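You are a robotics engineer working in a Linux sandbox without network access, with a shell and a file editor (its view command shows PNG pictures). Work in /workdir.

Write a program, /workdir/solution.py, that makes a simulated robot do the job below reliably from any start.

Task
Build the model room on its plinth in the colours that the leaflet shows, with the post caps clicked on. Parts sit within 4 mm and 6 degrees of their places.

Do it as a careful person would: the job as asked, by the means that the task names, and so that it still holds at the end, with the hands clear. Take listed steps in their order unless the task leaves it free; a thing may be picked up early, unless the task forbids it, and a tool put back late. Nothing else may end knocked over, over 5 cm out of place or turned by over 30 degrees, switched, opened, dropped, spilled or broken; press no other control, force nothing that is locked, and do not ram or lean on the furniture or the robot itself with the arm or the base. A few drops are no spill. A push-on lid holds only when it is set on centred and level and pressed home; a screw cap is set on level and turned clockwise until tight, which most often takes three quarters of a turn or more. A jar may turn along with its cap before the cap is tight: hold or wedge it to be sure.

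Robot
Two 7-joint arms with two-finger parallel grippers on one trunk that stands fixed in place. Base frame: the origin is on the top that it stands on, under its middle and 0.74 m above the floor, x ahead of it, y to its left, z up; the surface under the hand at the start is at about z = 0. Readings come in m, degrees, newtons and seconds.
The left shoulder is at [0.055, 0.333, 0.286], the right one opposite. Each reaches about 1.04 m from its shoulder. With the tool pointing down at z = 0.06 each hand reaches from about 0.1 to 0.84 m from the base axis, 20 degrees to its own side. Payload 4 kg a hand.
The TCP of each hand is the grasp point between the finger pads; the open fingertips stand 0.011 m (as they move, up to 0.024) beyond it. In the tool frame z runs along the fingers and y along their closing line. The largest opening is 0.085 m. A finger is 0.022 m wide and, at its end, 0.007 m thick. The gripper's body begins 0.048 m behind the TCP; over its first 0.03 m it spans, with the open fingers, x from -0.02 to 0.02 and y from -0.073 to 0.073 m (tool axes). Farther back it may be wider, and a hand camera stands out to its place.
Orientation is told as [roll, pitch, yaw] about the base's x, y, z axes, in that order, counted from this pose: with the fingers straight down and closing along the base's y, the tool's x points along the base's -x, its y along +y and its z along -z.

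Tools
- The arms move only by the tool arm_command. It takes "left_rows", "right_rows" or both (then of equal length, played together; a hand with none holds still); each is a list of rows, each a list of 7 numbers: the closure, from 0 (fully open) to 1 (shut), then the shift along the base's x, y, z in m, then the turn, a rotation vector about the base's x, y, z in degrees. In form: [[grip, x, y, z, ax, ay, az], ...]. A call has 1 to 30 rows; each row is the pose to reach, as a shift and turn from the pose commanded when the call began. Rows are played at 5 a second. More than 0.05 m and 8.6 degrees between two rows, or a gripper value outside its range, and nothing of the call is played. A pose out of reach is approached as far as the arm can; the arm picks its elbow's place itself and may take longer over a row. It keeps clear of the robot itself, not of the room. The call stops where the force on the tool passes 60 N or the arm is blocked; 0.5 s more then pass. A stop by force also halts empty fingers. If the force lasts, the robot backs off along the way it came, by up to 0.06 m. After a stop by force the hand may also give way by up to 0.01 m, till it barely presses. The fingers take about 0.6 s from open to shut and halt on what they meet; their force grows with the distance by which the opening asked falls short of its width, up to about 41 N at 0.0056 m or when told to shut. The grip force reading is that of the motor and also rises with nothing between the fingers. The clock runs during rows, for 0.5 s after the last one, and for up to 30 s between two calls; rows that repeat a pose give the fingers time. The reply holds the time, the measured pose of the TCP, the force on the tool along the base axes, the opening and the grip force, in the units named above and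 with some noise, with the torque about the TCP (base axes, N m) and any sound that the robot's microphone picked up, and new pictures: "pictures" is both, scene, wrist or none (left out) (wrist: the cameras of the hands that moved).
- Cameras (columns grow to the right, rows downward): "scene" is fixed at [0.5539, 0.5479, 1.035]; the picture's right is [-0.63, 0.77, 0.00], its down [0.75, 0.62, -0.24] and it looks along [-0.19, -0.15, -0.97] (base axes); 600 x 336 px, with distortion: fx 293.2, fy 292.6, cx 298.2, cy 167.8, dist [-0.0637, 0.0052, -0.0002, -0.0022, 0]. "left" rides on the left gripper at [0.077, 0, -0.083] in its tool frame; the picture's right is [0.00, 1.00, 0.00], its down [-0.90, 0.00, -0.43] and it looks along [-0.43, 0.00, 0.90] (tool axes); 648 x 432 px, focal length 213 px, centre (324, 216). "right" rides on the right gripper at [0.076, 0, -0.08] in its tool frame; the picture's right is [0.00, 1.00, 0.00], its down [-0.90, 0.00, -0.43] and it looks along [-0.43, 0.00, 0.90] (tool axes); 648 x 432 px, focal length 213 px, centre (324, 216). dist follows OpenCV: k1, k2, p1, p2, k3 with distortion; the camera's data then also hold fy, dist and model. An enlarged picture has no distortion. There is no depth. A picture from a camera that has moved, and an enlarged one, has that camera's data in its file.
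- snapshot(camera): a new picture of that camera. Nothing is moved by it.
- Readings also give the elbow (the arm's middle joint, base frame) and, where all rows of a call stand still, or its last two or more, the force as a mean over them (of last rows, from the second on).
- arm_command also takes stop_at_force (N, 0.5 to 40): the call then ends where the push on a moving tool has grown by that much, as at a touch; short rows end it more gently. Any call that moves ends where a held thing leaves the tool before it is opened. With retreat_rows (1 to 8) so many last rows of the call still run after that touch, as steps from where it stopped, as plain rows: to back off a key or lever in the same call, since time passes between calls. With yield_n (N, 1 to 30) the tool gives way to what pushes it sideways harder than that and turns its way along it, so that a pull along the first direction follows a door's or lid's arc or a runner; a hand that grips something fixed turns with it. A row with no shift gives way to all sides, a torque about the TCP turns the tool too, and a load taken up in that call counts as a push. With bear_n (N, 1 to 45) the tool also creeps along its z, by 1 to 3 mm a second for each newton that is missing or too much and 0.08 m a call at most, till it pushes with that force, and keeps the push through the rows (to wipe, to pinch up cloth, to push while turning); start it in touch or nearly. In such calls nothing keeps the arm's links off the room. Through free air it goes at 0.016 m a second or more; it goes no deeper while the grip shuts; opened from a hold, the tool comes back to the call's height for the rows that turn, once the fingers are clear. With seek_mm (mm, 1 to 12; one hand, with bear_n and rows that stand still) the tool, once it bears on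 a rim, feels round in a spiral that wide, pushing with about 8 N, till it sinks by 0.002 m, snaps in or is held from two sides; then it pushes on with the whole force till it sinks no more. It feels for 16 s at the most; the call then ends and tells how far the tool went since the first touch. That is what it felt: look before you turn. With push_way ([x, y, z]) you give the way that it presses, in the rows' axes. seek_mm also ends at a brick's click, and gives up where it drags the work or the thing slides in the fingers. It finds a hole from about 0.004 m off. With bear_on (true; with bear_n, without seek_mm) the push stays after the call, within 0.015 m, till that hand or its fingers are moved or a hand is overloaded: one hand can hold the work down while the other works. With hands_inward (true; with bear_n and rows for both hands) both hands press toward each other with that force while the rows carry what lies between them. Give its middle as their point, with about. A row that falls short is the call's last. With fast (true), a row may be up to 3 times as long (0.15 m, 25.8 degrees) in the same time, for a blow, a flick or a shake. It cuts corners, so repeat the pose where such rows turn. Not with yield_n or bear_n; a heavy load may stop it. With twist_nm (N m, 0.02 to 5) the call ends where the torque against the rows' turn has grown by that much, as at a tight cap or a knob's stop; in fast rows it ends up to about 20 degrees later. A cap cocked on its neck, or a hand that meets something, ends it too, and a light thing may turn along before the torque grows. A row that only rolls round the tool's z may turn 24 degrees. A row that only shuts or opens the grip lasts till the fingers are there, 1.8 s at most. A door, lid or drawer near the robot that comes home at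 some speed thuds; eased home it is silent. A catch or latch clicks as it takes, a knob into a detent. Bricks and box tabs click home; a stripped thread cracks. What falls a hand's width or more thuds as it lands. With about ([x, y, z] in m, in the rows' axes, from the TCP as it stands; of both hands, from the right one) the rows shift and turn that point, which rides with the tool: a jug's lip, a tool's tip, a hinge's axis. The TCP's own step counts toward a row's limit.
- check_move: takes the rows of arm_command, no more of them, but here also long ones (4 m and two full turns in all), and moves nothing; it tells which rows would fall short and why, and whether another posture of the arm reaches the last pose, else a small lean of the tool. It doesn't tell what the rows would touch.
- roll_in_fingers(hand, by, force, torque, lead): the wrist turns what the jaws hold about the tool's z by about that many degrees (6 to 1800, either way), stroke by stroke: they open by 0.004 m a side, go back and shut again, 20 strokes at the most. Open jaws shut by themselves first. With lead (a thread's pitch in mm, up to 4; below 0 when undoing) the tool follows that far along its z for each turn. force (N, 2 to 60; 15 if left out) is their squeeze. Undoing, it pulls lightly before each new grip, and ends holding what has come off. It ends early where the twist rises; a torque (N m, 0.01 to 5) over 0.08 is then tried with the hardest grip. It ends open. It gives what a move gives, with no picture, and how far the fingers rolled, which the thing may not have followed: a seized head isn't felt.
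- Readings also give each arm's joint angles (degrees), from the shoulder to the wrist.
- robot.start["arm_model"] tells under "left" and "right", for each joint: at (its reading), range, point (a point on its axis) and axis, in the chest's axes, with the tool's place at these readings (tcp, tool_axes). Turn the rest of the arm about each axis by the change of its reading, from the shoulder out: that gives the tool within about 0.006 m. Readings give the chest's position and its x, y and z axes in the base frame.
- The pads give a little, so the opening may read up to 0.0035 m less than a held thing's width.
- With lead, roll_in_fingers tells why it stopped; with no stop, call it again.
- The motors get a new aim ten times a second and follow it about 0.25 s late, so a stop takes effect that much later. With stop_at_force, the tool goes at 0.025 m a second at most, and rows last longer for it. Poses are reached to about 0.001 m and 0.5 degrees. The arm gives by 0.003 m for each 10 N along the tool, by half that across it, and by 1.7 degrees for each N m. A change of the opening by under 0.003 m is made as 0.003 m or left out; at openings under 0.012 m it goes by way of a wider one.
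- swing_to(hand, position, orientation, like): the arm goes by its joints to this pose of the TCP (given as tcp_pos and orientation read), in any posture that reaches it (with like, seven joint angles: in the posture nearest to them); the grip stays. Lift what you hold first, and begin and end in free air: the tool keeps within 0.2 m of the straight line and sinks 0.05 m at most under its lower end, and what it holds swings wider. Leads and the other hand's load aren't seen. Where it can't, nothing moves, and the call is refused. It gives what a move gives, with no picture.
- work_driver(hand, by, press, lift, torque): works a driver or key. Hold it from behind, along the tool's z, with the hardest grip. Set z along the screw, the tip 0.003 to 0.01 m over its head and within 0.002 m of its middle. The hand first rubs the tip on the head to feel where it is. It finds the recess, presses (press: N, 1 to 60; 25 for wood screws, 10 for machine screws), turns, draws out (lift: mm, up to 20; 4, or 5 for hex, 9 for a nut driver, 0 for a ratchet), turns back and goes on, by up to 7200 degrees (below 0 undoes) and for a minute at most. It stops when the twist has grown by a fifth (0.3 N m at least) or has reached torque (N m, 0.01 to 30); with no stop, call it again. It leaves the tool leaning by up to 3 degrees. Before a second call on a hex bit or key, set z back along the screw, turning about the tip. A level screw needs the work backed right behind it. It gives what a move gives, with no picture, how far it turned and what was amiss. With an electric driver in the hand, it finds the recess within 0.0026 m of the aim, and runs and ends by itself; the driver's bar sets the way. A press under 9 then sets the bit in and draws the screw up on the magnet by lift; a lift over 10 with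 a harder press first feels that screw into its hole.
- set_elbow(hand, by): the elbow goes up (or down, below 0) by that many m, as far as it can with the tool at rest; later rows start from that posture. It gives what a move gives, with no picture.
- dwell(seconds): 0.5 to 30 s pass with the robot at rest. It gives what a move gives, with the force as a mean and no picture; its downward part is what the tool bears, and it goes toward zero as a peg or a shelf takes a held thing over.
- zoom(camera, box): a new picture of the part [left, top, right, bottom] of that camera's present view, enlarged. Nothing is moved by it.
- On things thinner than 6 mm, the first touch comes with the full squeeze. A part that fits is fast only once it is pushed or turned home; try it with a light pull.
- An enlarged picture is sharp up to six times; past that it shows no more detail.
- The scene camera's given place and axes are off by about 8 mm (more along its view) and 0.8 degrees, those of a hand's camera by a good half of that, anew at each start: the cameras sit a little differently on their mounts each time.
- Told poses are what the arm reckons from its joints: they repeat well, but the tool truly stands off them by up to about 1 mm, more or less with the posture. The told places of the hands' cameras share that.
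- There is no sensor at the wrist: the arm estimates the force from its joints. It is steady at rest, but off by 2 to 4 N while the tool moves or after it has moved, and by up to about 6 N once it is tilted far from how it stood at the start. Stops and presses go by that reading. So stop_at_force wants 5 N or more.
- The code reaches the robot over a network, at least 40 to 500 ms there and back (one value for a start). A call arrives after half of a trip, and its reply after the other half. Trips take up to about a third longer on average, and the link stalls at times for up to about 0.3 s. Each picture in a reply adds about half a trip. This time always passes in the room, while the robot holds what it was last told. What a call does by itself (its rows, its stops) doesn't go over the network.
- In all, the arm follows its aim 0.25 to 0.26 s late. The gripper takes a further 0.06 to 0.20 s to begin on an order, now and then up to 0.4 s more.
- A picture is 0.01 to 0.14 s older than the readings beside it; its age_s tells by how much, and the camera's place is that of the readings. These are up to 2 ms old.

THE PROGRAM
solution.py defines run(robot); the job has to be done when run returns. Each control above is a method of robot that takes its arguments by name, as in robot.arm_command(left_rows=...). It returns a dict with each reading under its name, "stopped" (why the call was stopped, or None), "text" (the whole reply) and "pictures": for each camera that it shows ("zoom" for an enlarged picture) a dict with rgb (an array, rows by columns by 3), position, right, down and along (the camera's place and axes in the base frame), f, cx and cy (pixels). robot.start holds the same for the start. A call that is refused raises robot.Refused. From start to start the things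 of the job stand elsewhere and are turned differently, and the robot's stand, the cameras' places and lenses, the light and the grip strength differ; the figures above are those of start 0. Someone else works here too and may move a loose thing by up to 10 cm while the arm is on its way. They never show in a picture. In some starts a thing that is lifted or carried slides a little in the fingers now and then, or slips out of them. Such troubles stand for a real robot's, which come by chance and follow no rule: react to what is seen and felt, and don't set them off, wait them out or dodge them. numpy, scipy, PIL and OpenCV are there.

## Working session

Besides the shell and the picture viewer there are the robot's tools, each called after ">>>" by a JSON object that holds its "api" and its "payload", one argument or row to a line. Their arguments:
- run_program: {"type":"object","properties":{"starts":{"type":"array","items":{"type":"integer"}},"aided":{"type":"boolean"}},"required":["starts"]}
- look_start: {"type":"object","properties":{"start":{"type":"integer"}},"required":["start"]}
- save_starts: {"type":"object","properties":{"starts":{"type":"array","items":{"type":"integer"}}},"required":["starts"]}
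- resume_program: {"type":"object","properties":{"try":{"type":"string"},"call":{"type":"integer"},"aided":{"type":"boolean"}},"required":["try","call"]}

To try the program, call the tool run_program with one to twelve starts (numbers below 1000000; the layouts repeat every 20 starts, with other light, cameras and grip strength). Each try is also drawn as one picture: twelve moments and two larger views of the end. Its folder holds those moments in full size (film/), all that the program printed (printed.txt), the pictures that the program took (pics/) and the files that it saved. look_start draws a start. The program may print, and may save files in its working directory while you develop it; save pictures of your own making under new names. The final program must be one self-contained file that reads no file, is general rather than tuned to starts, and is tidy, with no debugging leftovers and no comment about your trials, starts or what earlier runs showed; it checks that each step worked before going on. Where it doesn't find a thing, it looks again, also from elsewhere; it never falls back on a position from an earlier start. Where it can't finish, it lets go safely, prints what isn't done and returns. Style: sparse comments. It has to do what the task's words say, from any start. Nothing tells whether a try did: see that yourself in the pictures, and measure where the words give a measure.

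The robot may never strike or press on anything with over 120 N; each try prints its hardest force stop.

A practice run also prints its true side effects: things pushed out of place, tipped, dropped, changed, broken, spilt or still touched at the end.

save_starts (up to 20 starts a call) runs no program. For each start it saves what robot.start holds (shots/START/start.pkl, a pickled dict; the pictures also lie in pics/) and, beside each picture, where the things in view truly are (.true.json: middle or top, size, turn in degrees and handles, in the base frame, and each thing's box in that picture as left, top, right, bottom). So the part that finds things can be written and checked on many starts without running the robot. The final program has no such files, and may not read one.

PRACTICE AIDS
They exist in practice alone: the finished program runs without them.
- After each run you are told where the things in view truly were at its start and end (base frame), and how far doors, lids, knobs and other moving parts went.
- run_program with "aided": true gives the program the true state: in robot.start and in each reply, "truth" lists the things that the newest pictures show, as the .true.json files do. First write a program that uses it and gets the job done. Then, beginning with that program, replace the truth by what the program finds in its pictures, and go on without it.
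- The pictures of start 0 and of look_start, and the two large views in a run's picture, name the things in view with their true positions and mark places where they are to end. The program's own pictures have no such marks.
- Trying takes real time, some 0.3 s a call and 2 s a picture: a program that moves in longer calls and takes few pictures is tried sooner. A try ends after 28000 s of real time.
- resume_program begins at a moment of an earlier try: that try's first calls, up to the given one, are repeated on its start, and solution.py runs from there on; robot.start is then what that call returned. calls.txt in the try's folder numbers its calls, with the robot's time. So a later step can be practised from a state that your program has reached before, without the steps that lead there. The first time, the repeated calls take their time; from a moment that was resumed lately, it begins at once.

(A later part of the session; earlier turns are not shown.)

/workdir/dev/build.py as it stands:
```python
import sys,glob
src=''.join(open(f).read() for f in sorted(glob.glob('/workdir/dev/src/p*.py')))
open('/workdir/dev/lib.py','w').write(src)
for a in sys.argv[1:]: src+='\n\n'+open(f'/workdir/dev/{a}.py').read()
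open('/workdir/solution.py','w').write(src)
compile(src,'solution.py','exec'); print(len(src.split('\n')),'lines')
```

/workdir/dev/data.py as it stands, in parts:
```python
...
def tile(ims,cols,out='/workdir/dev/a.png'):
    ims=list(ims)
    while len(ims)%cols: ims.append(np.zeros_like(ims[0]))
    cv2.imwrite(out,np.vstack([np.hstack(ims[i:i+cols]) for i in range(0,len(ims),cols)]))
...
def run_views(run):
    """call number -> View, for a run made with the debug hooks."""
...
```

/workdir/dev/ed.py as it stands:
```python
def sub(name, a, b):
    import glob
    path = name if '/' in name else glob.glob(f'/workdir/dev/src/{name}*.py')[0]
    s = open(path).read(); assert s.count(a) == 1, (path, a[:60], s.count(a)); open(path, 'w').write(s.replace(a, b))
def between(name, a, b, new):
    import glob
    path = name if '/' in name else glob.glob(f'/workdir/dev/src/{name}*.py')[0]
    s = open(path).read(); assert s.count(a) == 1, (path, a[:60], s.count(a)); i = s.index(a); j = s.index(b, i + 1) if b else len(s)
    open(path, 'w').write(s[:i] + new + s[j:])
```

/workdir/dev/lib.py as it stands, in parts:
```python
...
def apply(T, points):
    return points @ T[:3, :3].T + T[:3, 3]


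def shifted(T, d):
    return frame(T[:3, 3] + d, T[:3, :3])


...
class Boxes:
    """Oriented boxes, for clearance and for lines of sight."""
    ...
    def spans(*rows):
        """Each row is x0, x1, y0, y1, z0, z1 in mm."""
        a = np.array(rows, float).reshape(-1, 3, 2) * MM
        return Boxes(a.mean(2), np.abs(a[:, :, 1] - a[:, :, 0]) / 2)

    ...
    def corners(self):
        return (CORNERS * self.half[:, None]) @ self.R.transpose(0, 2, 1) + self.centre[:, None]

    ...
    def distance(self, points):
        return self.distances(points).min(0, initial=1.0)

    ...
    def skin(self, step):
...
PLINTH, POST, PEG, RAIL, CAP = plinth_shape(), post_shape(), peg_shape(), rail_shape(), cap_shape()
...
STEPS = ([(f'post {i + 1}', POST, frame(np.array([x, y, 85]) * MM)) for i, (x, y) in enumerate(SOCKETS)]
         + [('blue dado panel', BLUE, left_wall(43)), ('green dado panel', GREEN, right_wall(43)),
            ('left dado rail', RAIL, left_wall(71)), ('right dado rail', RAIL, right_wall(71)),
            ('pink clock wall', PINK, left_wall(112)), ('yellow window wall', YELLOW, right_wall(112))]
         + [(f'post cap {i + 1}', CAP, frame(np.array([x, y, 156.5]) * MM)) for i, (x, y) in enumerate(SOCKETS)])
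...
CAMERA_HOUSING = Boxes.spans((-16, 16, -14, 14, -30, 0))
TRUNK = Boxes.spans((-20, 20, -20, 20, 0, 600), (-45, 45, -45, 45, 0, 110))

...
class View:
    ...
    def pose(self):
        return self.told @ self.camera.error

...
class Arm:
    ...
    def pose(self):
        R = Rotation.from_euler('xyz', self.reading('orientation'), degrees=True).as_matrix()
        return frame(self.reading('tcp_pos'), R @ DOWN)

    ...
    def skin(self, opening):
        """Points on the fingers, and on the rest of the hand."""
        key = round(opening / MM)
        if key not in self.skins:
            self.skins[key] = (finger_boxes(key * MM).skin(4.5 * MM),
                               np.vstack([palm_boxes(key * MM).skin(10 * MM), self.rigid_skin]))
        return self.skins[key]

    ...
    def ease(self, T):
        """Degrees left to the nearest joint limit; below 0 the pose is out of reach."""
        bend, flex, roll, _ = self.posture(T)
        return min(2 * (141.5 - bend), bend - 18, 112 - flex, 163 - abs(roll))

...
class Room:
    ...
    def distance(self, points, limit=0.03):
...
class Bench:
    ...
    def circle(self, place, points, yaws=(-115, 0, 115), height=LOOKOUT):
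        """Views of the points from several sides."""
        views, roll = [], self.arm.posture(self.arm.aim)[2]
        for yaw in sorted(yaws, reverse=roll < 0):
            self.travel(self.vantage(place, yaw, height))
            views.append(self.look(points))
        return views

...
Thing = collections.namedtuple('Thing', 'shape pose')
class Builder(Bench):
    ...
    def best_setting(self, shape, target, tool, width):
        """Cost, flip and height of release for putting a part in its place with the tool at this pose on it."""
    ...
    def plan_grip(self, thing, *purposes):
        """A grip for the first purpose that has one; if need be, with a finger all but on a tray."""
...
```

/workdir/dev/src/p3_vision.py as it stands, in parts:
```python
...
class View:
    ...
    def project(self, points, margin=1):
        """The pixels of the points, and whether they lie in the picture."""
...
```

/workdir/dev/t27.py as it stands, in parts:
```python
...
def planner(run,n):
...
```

```bash
cd /workdir && sed -n '/^\[456\]/,/^\[463\]/p' runs/029_start41/moves.txt | cut -c1-170; sed -n '/^\[349\]/,/^\[356\]/p' runs/029_start21/moves.txt | cut -c1-170; grep -n "!!" runs/029_start21/log.txt | cut -c1-150; cat dev/pic.py; cat dev/data.py | head -70
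```

```text
[456] arm l  (10.0,152.4,60.2) F (0.1,-0.5,1.2) w 0.0277   J(78,33,-28,135,15,37,-29)
[458] arm l  (10.0,152.2,60.4) F (0.3,-0.3,0.8) w 0.0277   J(79,32,-28,135,16,37,-30)
[459] arm l stop=7 (10.1,151.7,37.3) F (1.4,-0.6,0.3) w 0.0277   J(82,36,-25,136,19,32,-32)
[460] arm l  (10.1,151.6,37.7) F (1.2,-0.7,1.3) w 0.0119   J(82,36,-25,136,19,32,-32)
[461] arm l  (10.4,152.0,65.7) F (1.4,-0.5,-2.0) w 0.0119   J(79,32,-28,135,15,38,-29)
[462] arm l  (365.7,351.2,205.1) F (1.1,-1.0,0.0) w 0.0119   J(9,22,15,104,-3,75,9)
[465] arm l  (359.8,303.9,193.4) F (1.3,-0.2,-1.0) w 0.0119   J(14,22,13,106,-4,73,3)
[466] arm l stop=9 (360.2,303.7,188.3) F (0.9,0.2,-0.6) w 0.0119   J(13,22,13,106,-5,72,4)
[467] arm l stop=9 (359.3,304.1,172.2) F (0.8,0.0,-0.1) w 0.0119   J(13,24,13,108,-5,69,4)
[468] arm l stop=9 (360.1,304.3,166.3) F (1.0,0.4,0.0) w 0.0119   J(13,24,12,108,-5,68,4)
[469] arm l stop=9 (360.3,304.0,160.4) F (0.7,0.1,-0.3) w 0.0119   J(13,25,12,109,-5,67,4)
[470] arm l stop=9 (360.0,304.4,145.3) F (0.7,0.9,0.5) w 0.0119   J(13,27,12,110,-6,64,5)
[471] arm l stop=9 (359.7,304.2,124.6) F (0.9,0.0,0.7) w 0.0119   J(13,29,12,111,-6,61,5)
[472] arm l stop=9 (360.3,303.9,105.7) F (0.6,-0.2,0.7) w 0.0119   J(12,31,12,112,-6,58,5)
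[473] arm l stop=9 (360.2,303.8,99.4) F (1.0,0.1,0.9) w 0.0119   J(12,32,11,112,-7,57,5)
[474] arm l stop=9 (360.1,304.2,95.4) F (1.6,-0.2,0.2) w 0.0119   J(12,32,11,112,-7,56,6)
[475] arm l stop=9 (360.3,303.9,93.6) F (0.9,-0.3,5.3) w 0.0119   J(12,32,11,113,-7,56,6)
[476] arm l  (360.4,303.8,93.8) F (1.7,0.1,0.3) w 0.0209   J(12,32,11,113,-7,56,6)
[477] arm l  (359.6,303.7,136.6) F (1.1,-0.6,-0.5) w 0.0209   J(13,28,12,110,-6,63,4)
[478] arm l  (354.6,375.9,204.0) F (0.7,-1.0,0.1) w 0.0209   J(23,7,36,122,-5,53,-108)
[480] arm l  (354.9,375.8,204.4) F (0.2,-0.2,0.9) w 0.0209   J(11,6,23,121,-3,53,4)
[482] arm l  (355.0,376.0,204.4) F (0.9,0.2,0.8) w 0.0209   J(0,6,10,121,-1,53,117)
[484] arm l  (74.6,641.2,204.8) F (0.2,-1.0,0.8) w 0.0209   J(-41,10,54,120,-10,54,128)
[486] arm l  (75.1,641.4,204.7) F (0.9,0.3,0.3) w 0.0209   J(-23,22,84,120,-26,60,33)
[488] arm l  (74.5,641.5,204.7) F (-0.1,0.0,0.0) w 0.0209   J(-26,50,110,120,-47,84,-50)
[489] set l hand=left by=0.1533303168861988 (74.3,641.6,204.8) F (0.7,0.3,0.2) w 0.0209   J(-33,13,65,120,-14,55,-97)
[491] arm l  (73.5,641.6,113.3) F (0.4,-0.4,0.3) w 0.0209   J(-63,27,34,119,-19,50,15)
[493] arm l  (75.4,643.0,113.3) F (0.3,0.1,0.0) w 0.0209   J(-63,27,34,119,-19,50,15)
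[494] arm l stop=7 (74.8,642.3,70.3) F (0.0,0.4,0.9) w 0.0209   J(-66,33,31,121,-24,43,19)
[495] arm l  (74.9,642.7,70.7) F (-0.2,0.4,0.7) w 0.0061   J(-66,33,30,121,-24,43,20)
[496] arm l  (75.4,642.6,98.4) F (-0.8,0.0,-0.7) w 0.0061   J(-64,29,33,120,-21,48,17)
[497] arm l  (347.1,404.0,238.4) F (-0.2,0.0,-0.2) w 0.0061   J(-13,3,-6,118,9,58,72)
[498] arm l  (383.6,371.4,238.1) F (-0.2,-0.3,0.4) w 0.0061   J(-8,7,-11,113,13,60,83)
[501] arm l  (427.9,372.3,225.4) F (-0.5,-0.5,-0.1) w 0.0061   J(-7,14,-11,108,14,59,82)
[502] arm l stop=9 (427.5,372.6,221.3) F (0.3,-1.1,0.0) w 0.0061   J(-7,14,-10,108,15,59,82)
[503] arm l stop=9 (426.8,372.3,205.4) F (1.6,-0.6,0.5) w 0.0061   J(-7,15,-10,110,15,56,80)
[504] arm l stop=9 (426.6,371.9,198.6) F (1.4,-0.5,0.3) w 0.0061   J(-6,16,-10,111,16,55,80)
[505] arm l stop=9 (427.6,371.7,193.1) F (1.1,-0.5,0.4) w 0.0061   J(-6,17,-10,111,16,54,79)
[506] arm l stop=9 (427.4,372.1,178.5) F (1.4,-1.2,0.9) w 0.0061   J(-6,18,-10,113,17,51,78)
[507] arm l stop=9 (427.3,371.9,158.0) F (0.7,-1.2,0.4) w 0.0061   J(-6,20,-9,114,18,47,76)
[508] arm l stop=9 (427.7,371.7,145.9) F (0.4,-0.2,-0.4) w 0.0061   J(-5,21,-9,115,19,46,76)
[509] arm l stop=9 (427.9,371.9,142.4) F (0.2,-0.6,-0.1) w 0.0061   J(-5,22,-9,116,19,45,75)
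[510] arm l stop=9 (427.9,371.9,140.2) F (-0.3,-0.3,4.0) w 0.0061   J(-5,22,-9,116,20,44,75)
[511] arm l  (427.9,371.9,140.3) F (0.1,-0.4,0.2) w 0.0148   J(-5,22,-9,116,19,44,75)
[512] arm l  (427.8,371.6,183.3) F (0.2,0.1,-1.0) w 0.0148   J(-6,18,-10,112,17,52,78)
[513] arm l  (354.9,376.4,204.4) F (0.5,0.4,-0.2) w 0.0148   J(-21,7,-13,120,2,53,113)
[515] arm l  (355.1,376.3,204.2) F (0.3,-1.0,-0.4) w 0.0148   J(-10,7,-1,120,0,53,-0)
[517] arm l  (355.4,376.8,204.9) F (-0.2,-0.6,0.0) w 0.0148   J(-0,6,10,121,-1,53,-113)
[519] arm l  (161.6,646.9,204.6) F (1.3,-1.0,0.7) w 0.0148   J(-41,12,37,116,-9,54,-104)
[521] arm l  (162.6,647.3,204.8) F (0.7,-0.5,0.5) w 0.0148   J(-55,11,20,116,-5,54,6)
[523] arm l  (162.1,647.4,204.9) F (0.6,-0.2,0.1) w 0.0148   J(-68,11,5,115,-1,54,117)
[525] arm l  (162.4,648.4,113.5) F (0.6,-0.3,1.0) w 0.022   J(-58,27,24,115,-17,51,-2)
[527] arm l  (162.4,648.3,113.4) F (0.6,-0.3,0.7) w 0.022   J(-58,27,24,115,-17,50,-2)
[528] arm l stop=7 (162.5,648.2,70.0) F (1.0,0.2,0.6) w 0.022   J(-60,33,21,118,-20,43,1)
[529] arm l  (162.4,648.1,70.0) F (1.1,0.2,0.6) w 0.0061   J(-60,33,21,118,-20,43,1)
[530] arm l  (162.6,647.7,97.6) F (1.4,0.8,-0.8) w 0.0061   J(-58,29,23,116,-18,48,-1)
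[531] arm l  (356.3,347.0,237.6) F (0.8,-0.1,-0.9) w 0.0061   J(-11,11,-9,109,2,70,3)
[534] arm l  (352.5,304.4,225.7) F (1.0,0.4,0.2) w 0.0061   J(-5,12,-12,111,2,68,-5)
[535] arm l stop=9 (353.6,303.9,220.6) F (1.1,0.3,0.6) w 0.0061   J(-5,12,-12,111,2,67,-5)
[536] arm l stop=9 (353.3,304.4,204.3) F (1.1,0.2,0.6) w 0.0061   J(-5,14,-12,113,3,64,-6)
[537] arm l stop=9 (353.4,304.4,198.9) F (0.7,0.5,0.5) w 0.0061   J(-5,14,-12,113,2,63,-5)
[538] arm l stop=9 (353.0,304.6,192.6) F (1.1,0.0,0.3) w 0.0061   J(-5,15,-12,114,2,62,-5)
[539] arm l stop=9 (352.6,304.4,177.8) F (1.1,0.7,-0.5) w 0.0061   J(-7,16,-14,116,3,59,-6)
[540] arm l stop=9 (352.5,304.2,158.2) F (1.5,0.3,-0.7) w 0.0061   J(-6,18,-13,117,4,55,-7)
[541] arm l stop=9 (352.7,304.5,145.5) F (1.2,0.2,0.1) w 0.0061   J(-6,20,-13,118,5,53,-8)
[542] arm l stop=9 (353.3,304.2,142.2) F (0.9,0.4,-0.2) w 0.0061   J(-6,20,-13,118,5,52,-8)
[543] arm l stop=9 (353.7,304.2,139.6) F (0.0,0.2,4.6) w 0.0061   J(-6,21,-13,119,5,51,-8)
[544] arm l  (353.7,304.2,139.9) F (0.7,0.3,0.3) w 0.0148   J(-6,21,-13,119,5,51,-8)
[545] arm l  (353.1,303.9,182.5) F (1.1,0.3,-0.4) w 0.0148   J(-6,16,-13,115,4,60,-7)
[546] arm l  (355.0,376.2,204.7) F (0.9,-0.2,0.3) w 0.0148   J(-2,6,8,121,-1,53,-113)
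[548] arm l  (354.7,376.5,204.3) F (0.3,-0.1,-0.5) w 0.0148   J(-11,7,-2,121,0,53,-0)
[550] arm l  (354.7,376.6,204.3) F (0.2,-0.9,0.4) w 0.0148   J(-20,7,-12,120,2,53,113)
[552] arm l  (148.6,128.9,205.3) F (-0.1,-0.5,0.3) w 0.0148   J(10,-5,-51,130,-5,53,123)
[554] arm l  (149.2,129.4,204.3) F (1.4,-0.2,0.0) w 0.0148   J(-16,-10,-70,130,-12,54,20)
[556] arm l  (149.3,129.0,205.1) F (0.0,0.3,1.0) w 0.0148   J(-43,-42,-62,130,-38,76,-50)
[557] set l hand=left by=0.11234006099749672 (149.8,129.2,204.9) F (0.4,0.0,0.5) w 0.0148   J(-10,-8,-66,130,-9,54,-100)
[559] arm l  (113.6,207.3,60.6) F (1.4,-1.0,1.2) w 0.04   J(32,44,-54,138,41,49,-48)
[560] set l hand=left by=0.058591323002131546 (113.6,207.3,60.7) F (1.1,-0.1,-0.4) w 0.04   J(57,31,-17,140,16,36,-14)
[562] arm l  (112.8,206.4,60.5) F (1.1,0.1,-0.2) w 0.04   J(58,31,-17,140,16,36,-14)
[563] arm l stop=7 (113.1,207.6,35.5) F (1.4,0.7,0.8) w 0.04   J(60,36,-14,140,18,31,-16)
[564] arm l  (113.1,207.6,35.6) F (1.4,0.7,0.9) w 0.0238   J(60,36,-14,140,18,31,-16)
[565] arm l  (113.3,207.9,63.4) F (1.0,0.3,-1.2) w 0.0238   J(57,31,-18,140,15,37,-13)
[566] arm l  (426.2,314.8,212.1) F (0.6,-0.3,-0.7) w 0.0238   J(2,20,25,109,-34,69,-48)
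[569] arm l  (423.0,310.9,199.7) F (1.5,0.3,-0.5) w 0.0238   J(3,20,25,111,-34,66,-48)
[570] arm l stop=9 (423.7,310.8,195.7) F (1.2,-0.2,-0.5) w 0.0238   J(2,21,25,111,-34,65,-47)
[571] arm l stop=9 (424.1,310.7,183.7) F (0.6,-0.6,0.1) w 0.0238   J(2,22,24,112,-36,63,-45)
[572] arm l stop=9 (424.1,310.8,181.4) F (0.5,-0.5,0.3) w 0.0238   J(2,22,24,112,-36,63,-45)
[573] arm l stop=9 (424.1,310.5,177.9) F (0.7,-0.3,0.5) w 0.0238   J(2,22,24,113,-36,62,-44)
[574] arm l stop=9 (424.6,310.2,177.0) F (0.0,-0.4,4.9) w 0.0238   J(2,23,24,112,-36,63,-45)
[575] arm l  (424.8,310.2,177.1) F (0.3,-0.2,0.3) w 0.0324   J(2,23,24,112,-36,63,-45)
[576] arm l  (424.2,310.8,220.1) F (0.8,-1.0,-0.6) w 0.0324   J(3,18,25,109,-32,69,-50)
[577] arm l  (354.5,375.8,204.5) F (0.0,-1.4,1.0) w 0.0324   J(21,6,33,122,-4,53,-110)
[579] arm l  (354.9,376.0,204.4) F (0.8,-0.4,-0.7) w 0.0324   J(9,6,20,121,-3,53,4)
[581] arm l  (354.8,375.4,204.5) F (1.2,-0.3,0.3) w 0.0324   J(-2,6,8,121,-1,53,117)
[583] arm l  (424.6,301.7,203.9) F (0.9,-0.3,-0.5) w 0.0   J(11,15,8,110,-3,55,104)
[584] arm l stop=7 (424.7,301.6,190.0) F (0.6,0.3,0.9) w 0.0 TOUCH  J(11,16,8,112,-3,53,104)
[585] arm l  (425.1,301.5,190.0) F (0.4,0.1,4.3) w 0.0   J(11,16,8,112,-3,53,104)
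[586] arm l  (424.9,301.2,189.9) F (0.2,0.5,8.2) w 0.0   J(11,16,8,112,-3,52,104)
[587] arm l  (425.1,301.5,189.7) F (-0.1,-0.3,13.9) w 0.0   J(11,16,8,112,-3,52,104)
[588] arm l  (424.8,301.8,189.6) F (-0.1,-0.7,17.9) w 0.0   J(10,16,8,112,-3,52,104)
[589] arm l  (424.1,301.3,188.6) F (0.1,-0.3,21.6) w 0.0  snap J(11,16,8,112,-3,52,104)
[590] arm l  (423.1,302.2,212.8) F (0.7,-0.3,-0.9) w 0.0   J(10,14,8,110,-2,57,104)
[591] arm l  (136.6,123.4,205.3) F (0.0,-0.3,0.0) w 0.0   J(40,-4,-27,131,-2,53,118)
[593] arm l  (137.1,123.6,204.8) F (0.4,-0.1,0.0) w 0.0   J(32,-4,-34,131,-3,52,4)
[595] arm l  (137.3,123.7,205.1) F (0.8,-0.7,0.3) w 0.0   J(22,-4,-43,130,-4,53,-108)
[597] arm l  (134.6,148.0,59.8) F (-0.1,-0.2,0.6) w 0.04   J(28,32,-28,137,4,30,-43)
[599] arm l  (133.8,148.6,60.3) F (0.3,-0.2,0.4) w 0.04   J(28,32,-28,137,4,30,-43)
[600] arm l stop=7 (133.7,147.5,36.9) F (0.0,-0.1,0.7) w 0.04   J(31,36,-25,138,6,25,-44)
[601] arm l  (133.7,147.5,37.0) F (0.0,-0.2,0.9) w 0.0238   J(31,36,-25,138,6,25,-44)
[602] arm l  (133.6,147.5,65.3) F (1.0,-0.1,-2.0) w 0.0238   J(28,31,-29,137,3,31,-43)
[603] arm l  (289.0,313.5,213.7) F (0.7,-0.6,-0.1) w 0.0238   J(-14,11,-9,117,-6,70,-20)
[606] arm l  (287.8,310.4,202.2) F (0.8,0.0,-0.1) w 0.0238   J(-13,12,-9,119,-7,67,-20)
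[607] arm l stop=9 (287.0,311.1,197.0) F (0.8,-0.5,-0.1) w 0.0238   J(-13,12,-9,120,-6,66,-20)
[608] arm l stop=9 (287.8,310.8,186.0) F (1.3,0.4,0.1) w 0.0238   J(-13,13,-9,121,-6,64,-20)
[609] arm l stop=9 (287.8,310.6,182.8) F (1.3,-0.1,0.5) w 0.0238   J(-13,14,-9,121,-6,64,-20)
[610] arm l stop=9 (288.1,310.6,179.9) F (1.4,-0.1,0.1) w 0.0238   J(-13,14,-9,121,-6,63,-20)
[611] arm l stop=9 (287.5,311.5,178.2) F (0.8,-1.3,4.4) w 0.0238   J(-13,15,-9,121,-6,63,-20)
[612] arm l stop=9 (287.8,311.1,178.3) F (1.1,-0.9,1.1) w 0.0238 TOUCH  J(-13,15,-9,121,-6,63,-20)
[613] arm l  (287.9,311.2,178.2) F (1.3,-0.8,-0.2) w 0.0328   J(-13,15,-9,121,-6,63,-20)
[614] arm l  (287.1,310.7,223.0) F (0.6,-0.9,-1.0) w 0.0328   J(-13,10,-9,117,-7,72,-20)
[615] arm l  (354.1,375.3,204.7) F (0.4,-0.2,0.4) w 0.0328   J(-6,6,3,121,-0,53,-114)
[617] arm l  (354.1,376.0,205.3) F (0.5,-0.1,-0.4) w 0.0328   J(-15,6,-7,120,1,53,-0)
[619] arm l  (354.4,375.5,205.0) F (1.3,-0.9,-0.3) w 0.0328   J(-25,7,-17,120,3,53,112)
[621] arm l  (279.8,307.1,204.8) F (0.4,0.0,0.3) w 0.0   J(-19,-4,-23,131,-2,53,102)
[622] arm l stop=7 (280.3,308.0,190.2) F (0.4,0.0,2.1) w 0.0 TOUCH  J(-18,-2,-23,132,-1,49,101)
[623] arm l  (280.3,307.2,189.9) F (0.2,0.6,6.2) w 0.0   J(-18,-2,-23,133,-1,49,101)
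[624] arm l  (280.8,307.2,189.7) F (-0.4,0.8,14.3) w 0.0   J(-18,-2,-23,133,-1,49,101)
[625] arm l  (281.2,307.0,189.8) F (-0.9,0.7,19.7) w 0.0   J(-18,-2,-23,133,-1,48,101)
[626] arm l  (280.6,307.2,188.6) F (-0.2,1.2,21.8) w 0.0  snap J(-18,-2,-23,133,-1,48,101)
[627] arm l  (279.7,307.5,212.9) F (0.3,-0.3,-0.3) w 0.0   J(-18,-4,-22,130,-2,54,103)
[628] arm l  (96.1,71.3,204.8) F (0.8,0.7,0.4) w 0.0   J(25,6,-61,124,7,53,107)
[630] arm l  (96.8,72.1,204.8) F (1.0,-0.3,0.4) w 0.0   J(37,4,-47,125,4,52,-4)
[632] arm l  (96.8,72.2,205.4) F (0.3,0.7,0.3) w 0.0   J(45,3,-38,125,3,53,-118)
[634] arm l  (95.8,64.1,58.9) F (0.4,-0.2,1.1) w 0.04   J(53,52,-50,112,37,68,-36)
[635] set l hand=left by=0.06446857972685138 (96.0,64.2,58.7) F (1.1,-0.5,-0.2) w 0.04   J(77,40,-13,113,12,56,-8)
[637] arm l  (95.9,64.2,58.7) F (1.1,-0.5,-0.2) w 0.04   J(77,40,-13,113,12,56,-8)
[638] arm l stop=7 (95.7,64.7,29.7) F (1.2,-0.7,0.3) w 0.04   J(77,44,-12,114,13,52,-8)
[639] arm l  (95.6,64.8,29.8) F (1.0,-0.6,0.6) w 0.0238   J(77,44,-12,114,13,52,-8)
[640] arm l  (95.9,65.3,58.3) F (1.3,0.0,-0.8) w 0.0238   J(76,40,-13,113,12,56,-7)
[641] arm l  (431.8,451.7,211.5) F (0.4,0.5,-0.8) w 0.0238   J(-6,19,21,104,-13,62,125)
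[644] arm l  (429.7,447.5,199.2) F (1.3,-0.2,0.8) w 0.0238   J(-6,20,21,105,-14,60,126)
[645] arm l stop=9 (429.9,447.5,194.3) F (1.0,-0.5,0.6) w 0.0238   J(-6,20,21,106,-14,59,126)
[646] arm l stop=9 (430.4,447.6,183.1) F (0.3,-0.9,0.9) w 0.0238   J(-7,21,20,107,-14,57,126)
[647] arm l stop=9 (429.4,448.3,180.3) F (0.8,-1.0,-0.1) w 0.0238   J(-7,22,20,107,-15,57,127)
[648] arm l stop=9 (429.6,448.5,177.4) F (1.1,-1.1,0.4) w 0.0238   J(-7,22,20,107,-15,57,127)
[649] arm l stop=9 (430.0,448.3,175.8) F (0.9,-0.1,2.4) w 0.0238   J(-7,22,20,108,-15,56,127)
[650] arm l  (429.8,448.3,174.5) F (1.1,0.0,0.0) w 0.0324   J(-7,22,20,108,-15,56,127)
[651] arm l  (430.2,448.2,219.6) F (0.2,0.3,-1.7) w 0.0324   J(-6,18,20,103,-13,63,124)
[652] arm l  (354.3,375.4,205.2) F (0.3,-0.6,1.1) w 0.0324   J(4,6,15,121,-2,53,118)
[654] arm l  (354.6,375.6,204.7) F (0.3,-0.2,0.0) w 0.0324   J(12,6,23,122,-3,53,4)
[656] arm l  (355.0,375.0,205.1) F (-0.2,0.4,-0.5) w 0.0324   J(26,7,38,122,-5,53,-108)
[658] arm l  (429.5,445.6,204.5) F (0.1,-0.4,-0.7) w 0.0   J(12,20,39,107,-14,58,-87)
[659] arm l stop=7 (430.4,445.7,190.1) F (0.5,0.2,1.6) w 0.0 TOUCH  J(11,21,38,108,-15,56,-86)
[660] arm l  (430.1,445.4,189.9) F (0.6,0.6,5.2) w 0.0   J(11,21,38,109,-15,56,-86)
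[661] arm l  (430.4,445.8,190.0) F (0.4,0.0,9.0) w 0.0   J(11,21,38,109,-15,55,-86)
[662] arm l  (430.3,445.5,189.9) F (0.5,0.6,15.2) w 0.0   J(11,20,38,109,-15,55,-86)
[663] arm l  (430.1,445.4,188.8) F (-0.1,1.0,17.3) w 0.0  snap J(11,21,38,109,-15,55,-86)
[664] arm l  (429.0,445.4,213.1) F (0.2,-0.1,0.0) w 0.0   J(12,19,39,106,-13,59,-88)
[665] arm l  (354.2,375.6,204.5) F (0.9,-0.6,0.8) w 0.0   J(25,7,38,122,-5,53,-108)
[667] arm l  (355.3,376.3,205.0) F (1.1,0.0,-0.1) w 0.0   J(13,6,24,121,-3,53,4)
[669] arm l  (355.7,375.8,204.8) F (-0.5,-0.8,-0.6) w 0.0   J(1,6,12,121,-2,53,118)
[671] arm r  (360.3,-330.0,329.9) F (-0.1,0.1,0.7) w 0.0853   J(33,-2,32,104,1,78,-1)
[672] arm l  (359.9,329.1,329.8) F (0.7,-0.3,0.4) w 0.0   J(7,-1,6,104,0,78,115)
[349] arm l  (10.5,151.2,60.0) F (0.4,-0.1,0.5) w 0.028   J(62,42,-52,134,36,45,-54)
[350] set l hand=left by=0.05181595002370998 (10.3,151.1,60.6) F (0.3,1.3,-1.0) w 0.028   J(85,31,-20,135,9,36,-22)
[352] arm l  (10.5,150.8,61.7) F (-1.2,1.5,-1.5) w 0.028   J(84,31,-20,135,9,36,-22)
[353] arm l stop=7 (10.5,150.2,38.6) F (-0.1,0.6,1.6) w 0.028   J(86,35,-18,136,11,31,-23)
[354] arm l  (10.6,150.2,38.7) F (-0.2,0.5,1.7) w 0.0119   J(86,35,-18,136,11,31,-23)
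[355] arm l  (10.4,150.4,66.5) F (0.1,0.1,-0.8) w 0.0119   J(84,30,-20,135,9,37,-22)
[356] arm l  (359.2,356.2,206.1) F (-0.5,1.3,-0.3) w 0.0119   J(17,21,28,106,-6,74,15)
68:[177]   !! measure_hold Askew('the dado has shifted too far in the fingers')
71:[182]  !! put_aside Dropped('the part slipped out of the fingers')
96:[257]  !! do Dropped('the part slipped out of the fingers')
import sys, os, json, cv2, numpy as np
def pics(run):
    d = f'/workdir/runs/{run}'
    calls = [int(l.split()[0]) for l in open(d + '/calls.txt') if l.split()[-1] in ('zoom', 'snapshot')]
    files = sorted((f for f in os.listdir(d + '/pics') if f.endswith('.png') and not f.startswith('000')), key=lambda f: int(f.split('_')[0]))
    return {c: f'{d}/pics/{f}' for c, f in zip(calls, files)}
def load(path):
    p = json.load(open(path[:-4] + '.json')); p['rgb'] = cv2.imread(path)[..., ::-1].copy()
    return p
import sys,glob,pickle,json,time
sys.path.insert(0,'/workdir/dev')
from lib import *
import lib
RUNS=sorted(glob.glob('/workdir/runs/01[123]_start*'))
class FakeRobot:
    pass
def readpic(f):
    p=json.load(open(f[:-4]+'.json')); p['rgb']=cv2.imread(f)[...,::-1].copy(); return p
def load(run):
    m=pickle.load(open(run+'/meta.pkl','rb'))
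    st=m['start']; st['pictures']={k:readpic(f'{run}/pics/000_{k}.png') for k in ('left','right','scene')}
    r=FakeRobot(); r.start=st; link=Link(r); arms={s:Arm(link,s) for s in ('left','right')}
    fs=sorted(glob.glob(run+'/pics/*.png'))[3:]
    views=[]; truth={}
    for s,f in zip(m['shots'],fs):
        a=arms[s['side']]; p=dict(s['pic']); p['rgb']=cv2.imread(f)[...,::-1].copy()
        v=View(p,a.camera,(finger_boxes(s['width'])+palm_boxes(s['width'])).at(s['tool'])); v.tag=s['tag']; v.tool=s['tool']; views.append(v)
        for t in s['truth'] or []:
            if 'centre' in t: truth[(t['name'],tuple(np.round(np.array(t['centre'])/.01)))]=t
    tr=[]
    for t in truth.values():
        if not any(u['name']==t['name'] and np.linalg.norm(np.subtract(u['centre'],t['centre']))<.006 for u in tr): tr.append(t)
    return dict(start=st,arms=arms,arm=a,views=views,truth=tr,name=run.split('start')[-1])
NAMES={'model plinth':PLINTH,'grooved post':POST,'green dado panel':GREEN,'blue dado panel':BLUE,'dado rail':RAIL,'yellow window wall':YELLOW,'pink clock wall':PINK,'post cap':CAP,'grey window wall':GREY}
def true_pose(t):
    c=np.array(t['centre'],float); sh=NAMES[t['name']]
    if sh is PLINTH: c[2]-=.011
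    if sh is POST: c[2]+=.005
    R=turn(Z,t['yaw'])
    if sh is RAIL and t['tilt']>80: R=R@turn(X,90)
    return frame(c,R)
def draw(view,items,screens=None,scale=1,im=None):
    im=cv2.resize(view.rgb[...,::-1],None,fx=scale,fy=scale,interpolation=cv2.INTER_CUBIC) if im is None else im
    for sh,pose in items:
        _,_,px,_,_,ends=visible_edges(sh,pose,view,screens or Boxes())
        for p,e in zip(px,ends):
            cv2.circle(im,tuple(int(v) for v in ((p+.5)*scale-.5)*16),12,(0,0,255) if e else (255,128,0),-1,cv2.LINE_AA,4)
    return im
def tile(ims,cols,out='/workdir/dev/a.png'):
    ims=list(ims)
    while len(ims)%cols: ims.append(np.zeros_like(ims[0]))
    cv2.imwrite(out,np.vstack([np.hstack(ims[i:i+cols]) for i in range(0,len(ims),cols)]))
def scatter(sets,xr,yr,xs,ys,W=700,H=480):
    im=np.full((H,W,3),255,np.uint8)
    fx=lambda x:((x-xr[0])/(xr[1]-xr[0])*W); fy=lambda y:(H-(y-yr[0])/(yr[1]-yr[0])*H)
    for x in np.arange(xr[0],xr[1],xs): cv2.line(im,(int(fx(x)),0),(int(fx(x)),H),(220,220,220)); cv2.putText(im,f'{x:g}',(int(fx(x))+2,H-3),0,.4,(0,0,0))
    for y in np.arange(yr[0],yr[1],ys): cv2.line(im,(0,int(fy(y))),(W,int(fy(y))),(220,220,220)); cv2.putText(im,f'{y:.2g}',(2,int(fy(y))-2),0,.4,(0,0,0))
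    for x,y,c in sets:
        u,v=fx(x).astype(int),fy(y).astype(int); k=(u>=0)&(u<W)&(v>=0)&(v<H); im[v[k],u[k]]=c
    return im
def prepared(run):
    d=load(run); cam=d['arm'].camera
    cam.error,cam.balance,d['plinth']=pickle.load(open('/workdir/dev/cal.pkl','rb'))[d['name']]
    return d
def err(sh,pose,d):
    ts=[t for t in d['truth'] if NAMES.get(t['name']) is sh]
    if not ts: return 999,0,None
    t=min(ts,key=lambda t:np.linalg.norm(true_pose(t)[:3,3]-pose[:3,3])); T=true_pose(t)
    a=min(gap(pose@F,T)[1] for F in sh.flips) if (t['tilt']<2 or t['tilt']==90) and sh is not CAP else abs(angle(pose[:3,2],Z)-t['tilt'])
    return gap(pose,T)[0]*1e3,a,t
def run_views(run):
    """call number -> View, for a run made with the debug hooks."""
    d = f'/workdir/runs/{run}'
    meta = pickle.load(open(d + '/meta.pkl', 'rb'))
    fs = sorted((f for f in glob.glob(d + '/pics/*.png') if '/000_' not in f), key=lambda f: int(f.split('/')[-1].split('_')[0]))
    out = {}
    for m, f in zip(meta, fs):
        p = readpic(f); cam = Camera(p); cam.error, cam.balance = m['error'], m['balance']
        v = View(p, cam, (finger_boxes(m['width']) + palm_boxes(m['width'])).at(m['tool'])); v.m = m; out[m['n']] = v
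```

```bash
cd /workdir/dev && cat > t61.py <<'E'
from data import *
V=run_views('030_start61')
ims=[]
def circ(im,v,c,r,z,col):
    P=np.array([(c[0]+r*np.cos(a),c[1]+r*np.sin(a),z) for a in np.linspace(0,6.3,40)])
    px=v.project(P)
    px=px[0] if isinstance(px,tuple) else px
    for p in px:
        if np.all(np.abs(p)<3000): cv2.circle(im,(int(p[0]),int(p[1])),1,col,-1)
sel=[]
for n,v in V.items():
    if v.rgb.shape[1]!=648: continue
    px=v.project(np.array([[0,0,.12]])); px=px[0] if isinstance(px,tuple) else px
    d=np.linalg.norm(v.m['tool'][:2,3])
    if 60<px[0][0]<590 and 30<px[0][1]<330 and d<.35 and (np.array([0,0,.12])-v.m['tool'][:3,3])@v.m['tool'][:3,2]>0: sel.append(n)
print(sel)
for n in sel[:6]:
    v=V[n]; im=v.rgb[...,::-1].copy()
    for r,z in((.045,0),(.045,.055),(.045,.11),(.02,.11),(.02,.16),(.02,.2)): circ(im,v,(0,0),r,z,(0,0,255) if r>.03 else (0,255,0))
    ims.append(im)
tile(ims,2)
E
python3 t61.py; grep -n "def project" -A8 src/p3_vision.py
```

```text
[27, 42, 262, 267, 280, 285, 298, 303, 316, 321, 334, 339, 352]
58:    def project(self, points, margin=1):
59-        """The pixels of the points, and whether they lie in the picture."""
60-        q = apply(inv(self.pose), points)
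61-        flat = q[..., :2] / np.maximum(q[..., 2:], 1e-3)
62-        inside = q[..., 2] > 0.02
63-        if self.lens:
64-            r2 = (flat ** 2).sum(-1, keepdims=True)
65-            inside &= r2[..., 0] < 2.5
66-            flat = flat * (1 + self.lens[0] * r2 + self.lens[1] * r2 ** 2)
```

View /workdir/dev/a.png

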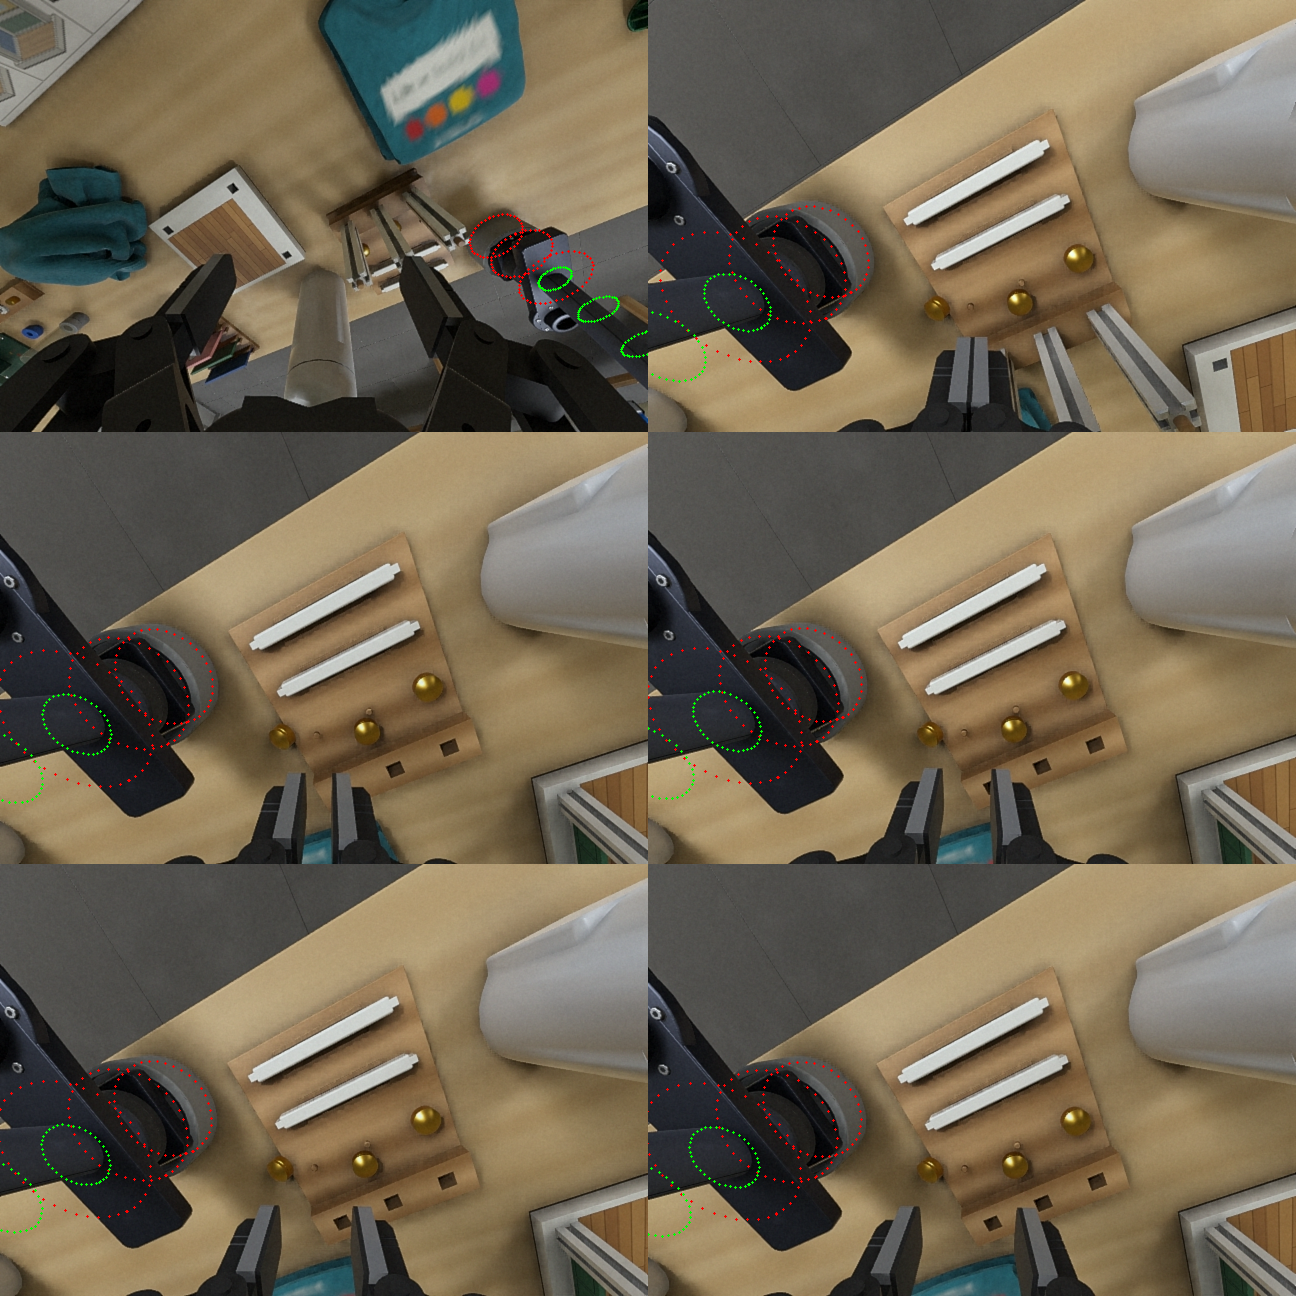

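```bash
cd /workdir/dev && cat > t62.py <<'E'
from data import *
V=run_views('030_start61'); W=run_views('029_start41')
def box(im,v,B,col,k):
    for C in B.corners():
        for i in range(8):
            for j in range(i):
                if np.sum(np.abs(C[i]-C[j])>1e-6)==1:
                    P=np.linspace(C[i],C[j],30); px,ok=v.project(P)
                    for p in px[ok]: cv2.circle(im,(int(p[0]*k),int(p[1]*k)),1,col,-1)
B=Boxes.spans((-85,62,-24,24,92,100))
P=Boxes.spans((-16,16,-16,16,100,260))
ims=[]
cand=[]
for R in (V,W):
  for n,v in R.items():
    px,ok=v.project(np.array([[.06,0,.1],[-.03,0,.1]]))
    if ok.all() and np.linalg.norm(v.pose[:3,3]-(0,0,.1))<.36 and all(np.linalg.norm(v.pose[:3,3]-c.pose[:3,3])>.05 for c in cand): cand.append(v)
print(len(cand),[np.round(c.pose[:3,3],2) for c in cand])
for v in cand[:6]:
    im=cv2.convertScaleAbs(v.rgb[...,::-1],alpha=1.8); box(im,v,B,(0,0,255),1); box(im,v,P,(0,255,0),1)
    c=v.project(np.array([[0,0,.1]]))[0][0]
    x0=int(np.clip(c[0]-160,0,im.shape[1]-320)); y0=int(np.clip(c[1]-130,0,im.shape[0]-260))
    ims.append(cv2.resize(im[y0:y0+260,x0:x0+320],None,fx=1.4,fy=1.4))
tile(ims,3)
E
python3 t62.py
```

```text
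8 [array([-0.  ,  0.17,  0.28]), array([0.13, 0.16, 0.28]), array([0.2 , 0.04, 0.28]), array([-0.05,  0.2 ,  0.28]), array([0.07, 0.16, 0.28]), array([0.03, 0.09, 0.29]), array([0.1 , 0.  , 0.29]), array([0.16, 0.11, 0.29])]
```

View /workdir/dev/a.png

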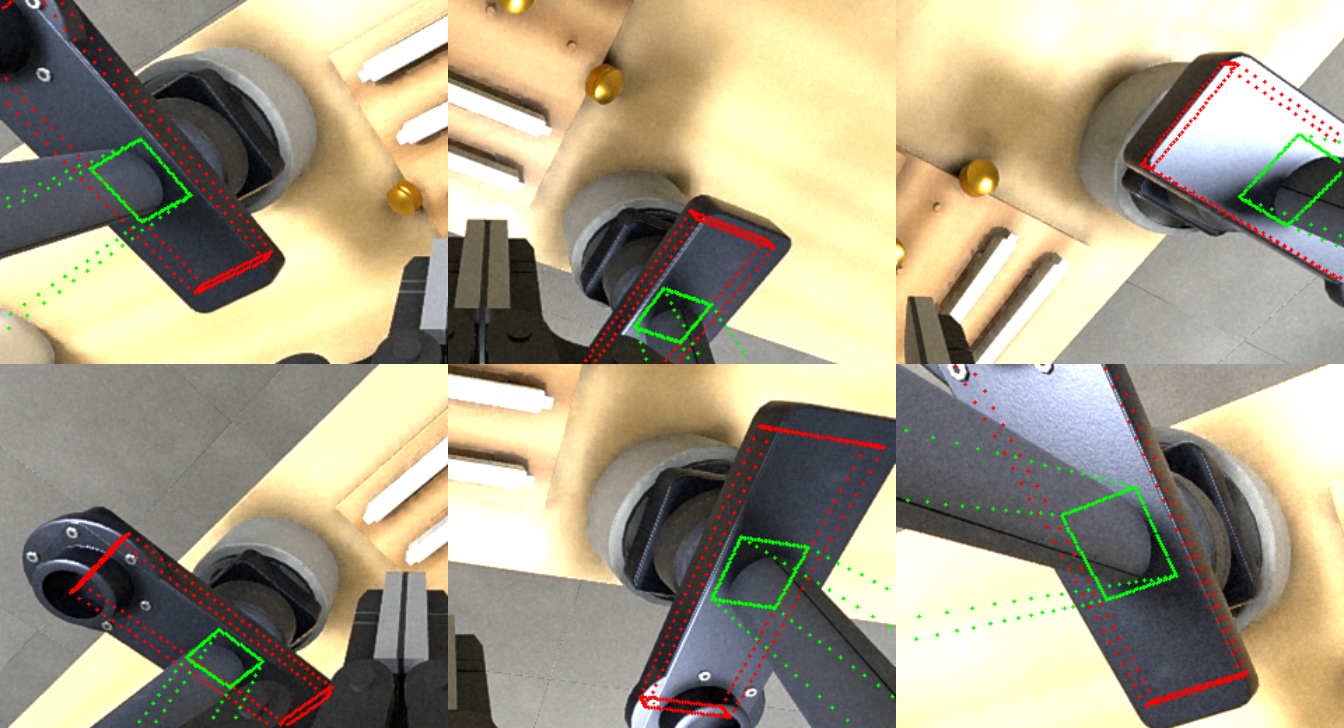

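```bash
cd /workdir/dev && python3 - <<'E'
from ed import *
sub('p2',"TRUNK = Boxes.spans((-20, 20, -20, 20, 0, 600), (-45, 45, -45, 45, 0, 110))","TRUNK = Boxes.spans((-15, 15, -15, 15, 0, 600), (-112, 62, -25, 25, 65, 112), (-46, 46, -46, 46, 0, 65))")
E
python3 build.py >/dev/null; cat > t63.py <<'E'
from t27 import *
import lib
b,th=planner('030_start61',253)
arm=b.arm
T0=TRUNK
for k in (5,6):
  name,sh,T=STEPS[k]
  straight=lambda g:b.best_setting(sh,T,g.tool,g.width)[0]
  for thing in [th]+[t for t in b.loose if t.shape is RAIL]:
    for trunk in (T0,Boxes()):
        lib.TRUNK=trunk
        b2=b; keep=b.loose; b.loose=[t for t in keep if t is not thing]
        p=b.plan_grip(thing,straight); b.loose=keep
        if p:
            G=p[1]@p[2].tool; bo=apply(G,arm.skin(p[3])[1])
            print(name,np.round(thing.pose[:3,3],3),f'{p[0]:.1f}',np.round(p[2].tool[:3,3]*1e3),np.round(G[:3,2],2),f'ease{arm.ease(G):.0f} trunk{min(T0.distance(bo+r*Z).min() for r in (0,.02,.05))*1e3:.0f}')
        else: print(name,None)
E
python3 t63.py
```

```text
left dado rail [0.01  0.161 0.016] 7.4 [-7.  0. 26.] [ 0.    0.26 -0.97] ease2 trunk5
left dado rail [0.01  0.161 0.016] 3.5 [-8.  0. 22.] [ 0.    0.34 -0.94] ease10 trunk-14
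left dado rail None
left dado rail None
left dado rail None
left dado rail None
left dado rail None
left dado rail None
left dado rail None
left dado rail None
left dado rail None
left dado rail None
left dado rail [0.055 0.16  0.016] 5.7 [ 7.  0. 22.] [ 0.    0.34 -0.94] ease4 trunk8
left dado rail [0.055 0.16  0.016] 3.6 [-8.  0. 22.] [ 0.    0.34 -0.94] ease9 trunk-5
right dado rail [0.01  0.161 0.016] 7.4 [-7.  0. 26.] [ 0.    0.26 -0.97] ease2 trunk5
right dado rail [0.01  0.161 0.016] 3.5 [-8.  0. 22.] [ 0.    0.34 -0.94] ease10 trunk-14
right dado rail None
right dado rail None
right dado rail None
right dado rail None
right dado rail None
right dado rail None
right dado rail None
right dado rail None
right dado rail None
right dado rail None
right dado rail [0.055 0.16  0.016] 5.7 [ 7.  0. 22.] [ 0.    0.34 -0.94] ease4 trunk8
right dado rail [0.055 0.16  0.016] 3.6 [-8.  0. 22.] [ 0.    0.34 -0.94] ease9 trunk-5
```

```bash
cd /workdir/dev && cat >> t63.py <<'E'
print([ (t.shape.kind,np.round(t.pose[:3,3],3)) for t in b.loose])
lib.TRUNK=Boxes()
p=b.plan_grip(th,straight); G=p[1]@p[2].tool; sk=arm.skin(p[3])[1]; bo=apply(G,sk)
for i in range(3):
    B=Boxes(T0.centre[i],T0.half[i],T0.R[i]); d=B.distance(bo); j=d.argmin(); print(i,d[j]*1e3,np.round(bo[j]*1e3),np.round(sk[j]*1e3))
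E
python3 t63.py | tail -4; grep -n "sweep ->" ../runs/030_start61/log.txt | cut -c1-700
```

```text
[('rail', array([0.646, 0.006, 0.016])), ('rail', array([0.553, 0.212, 0.004])), ('rail', array([0.557, 0.315, 0.004])), ('rail', array([0.564, 0.503, 0.004])), ('rail', array([0.56 , 0.397, 0.002])), ('post', array([0.569, 0.506, 0.001])), ('post', array([0.017, 0.316, 0.08 ])), ('wall', array([0.163, 0.647, 0.041])), ('wall', array([0.075, 0.641, 0.042])), ('cap', array([0.11 , 0.216, 0.016])), ('cap', array([0.126, 0.15 , 0.017])), ('rail', array([0.055, 0.16 , 0.016])), ('cap', array([0.096, 0.073, 0.013]))]
0 -13.658718781288895 [  1.  -1. 360.] [  34.    9. -355.]
1 -4.500798795955697 [ 26.  20. 102.] [ 102.  -16. -105.]
2 15.647631287966618 [26. 42. 81.] [ 89. -16. -78.]
1:[27]  sweep -> wall/ye0.96(162,648) cap/go0.93(110,216) wall/pi0.91(73,641) dado/bl0.81(-17,636) dado/gr0.75(18,638) rail/wh0.66(263,852) rail/wh0.64(577,125) rail/wh0.64(51,158) rail/wh0.63(553,213) post/wh0.60(565,506) rail/wh0.55(3,162) cap/go0.53(125,144) rail/wh0.52(560,432) rail/wh0.49(556,515) post/wh0.47(554,457) rail/wh0.42(576,136) rail/wh0.41(293,5) cap/go0.38(139,622) cap/go0.35(363,897) rail/wh0.34(301,58) cap/go0.33(141,708) dado/gr0.31(306,833) wall/ye0.29(343,-80)
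```

```bash
cd /workdir/dev && cat > t64.py <<'E'
from t27 import *
import lib
b,th=planner('030_start61',253)
arm=b.arm
T0=TRUNK
name,sh,T=STEPS[5]
straight=lambda g:b.best_setting(sh,T,g.tool,g.width)[0]
for w in (15,12,9):
  lib.TRUNK=Boxes.spans((-w, w, -w, w, 0, 600), (-112, 62, -25, 25, 65, 112), (-46, 46, -46, 46, 0, 65))
  for d in ((0,0,0),(0,-.002,0),(0,.002,0),(0,-.01,0),(.01,.01,0)):
        thing=Thing(RAIL,shifted(th.pose,d))
        p=b.plan_grip(thing,straight)
        if p:
            G=p[1]@p[2].tool; bo=apply(G,arm.skin(p[3])[1])
            print(w,d,f'{p[0]:.1f}',np.round(p[2].tool[:3,3]*1e3),np.round(G[:3,2],2),f'ease{arm.ease(G):.0f} trunk{min(T0.distance(bo+r*Z).min() for r in (0,.02,.05))*1e3:.0f}')
        else: print(w,d,None)
E
python3 t64.py
```

```text
15 (0, 0, 0) 7.4 [-7.  0. 26.] [ 0.    0.26 -0.97] ease2 trunk5
15 (0, -0.002, 0) None
15 (0, 0.002, 0) 7.0 [-7.  0. 26.] [ 0.    0.26 -0.97] ease1 trunk7
15 (0, -0.01, 0) None
15 (0.01, 0.01, 0) None
12 (0, 0, 0) 7.3 [-7.  0. 26.] [ 0.    0.26 -0.97] ease2 trunk5
12 (0, -0.002, 0) 9.7 [21.  0. 25.] [ 0.    0.34 -0.94] ease1 trunk2
12 (0, 0.002, 0) 7.0 [-7.  0. 26.] [ 0.    0.26 -0.97] ease1 trunk7
12 (0, -0.01, 0) None
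12 (0.01, 0.01, 0) None
9 (0, 0, 0) 7.3 [-7.  0. 26.] [ 0.    0.26 -0.97] ease2 trunk5
9 (0, -0.002, 0) 8.8 [21.  0. 25.] [ 0.    0.34 -0.94] ease1 trunk2
9 (0, 0.002, 0) 7.0 [-7.  0. 26.] [ 0.    0.26 -0.97] ease1 trunk7
9 (0, -0.01, 0) None
9 (0.01, 0.01, 0) 7.3 [ 6.  0. 24.] [ 0.    0.34 -0.94] ease1 trunk-0
```

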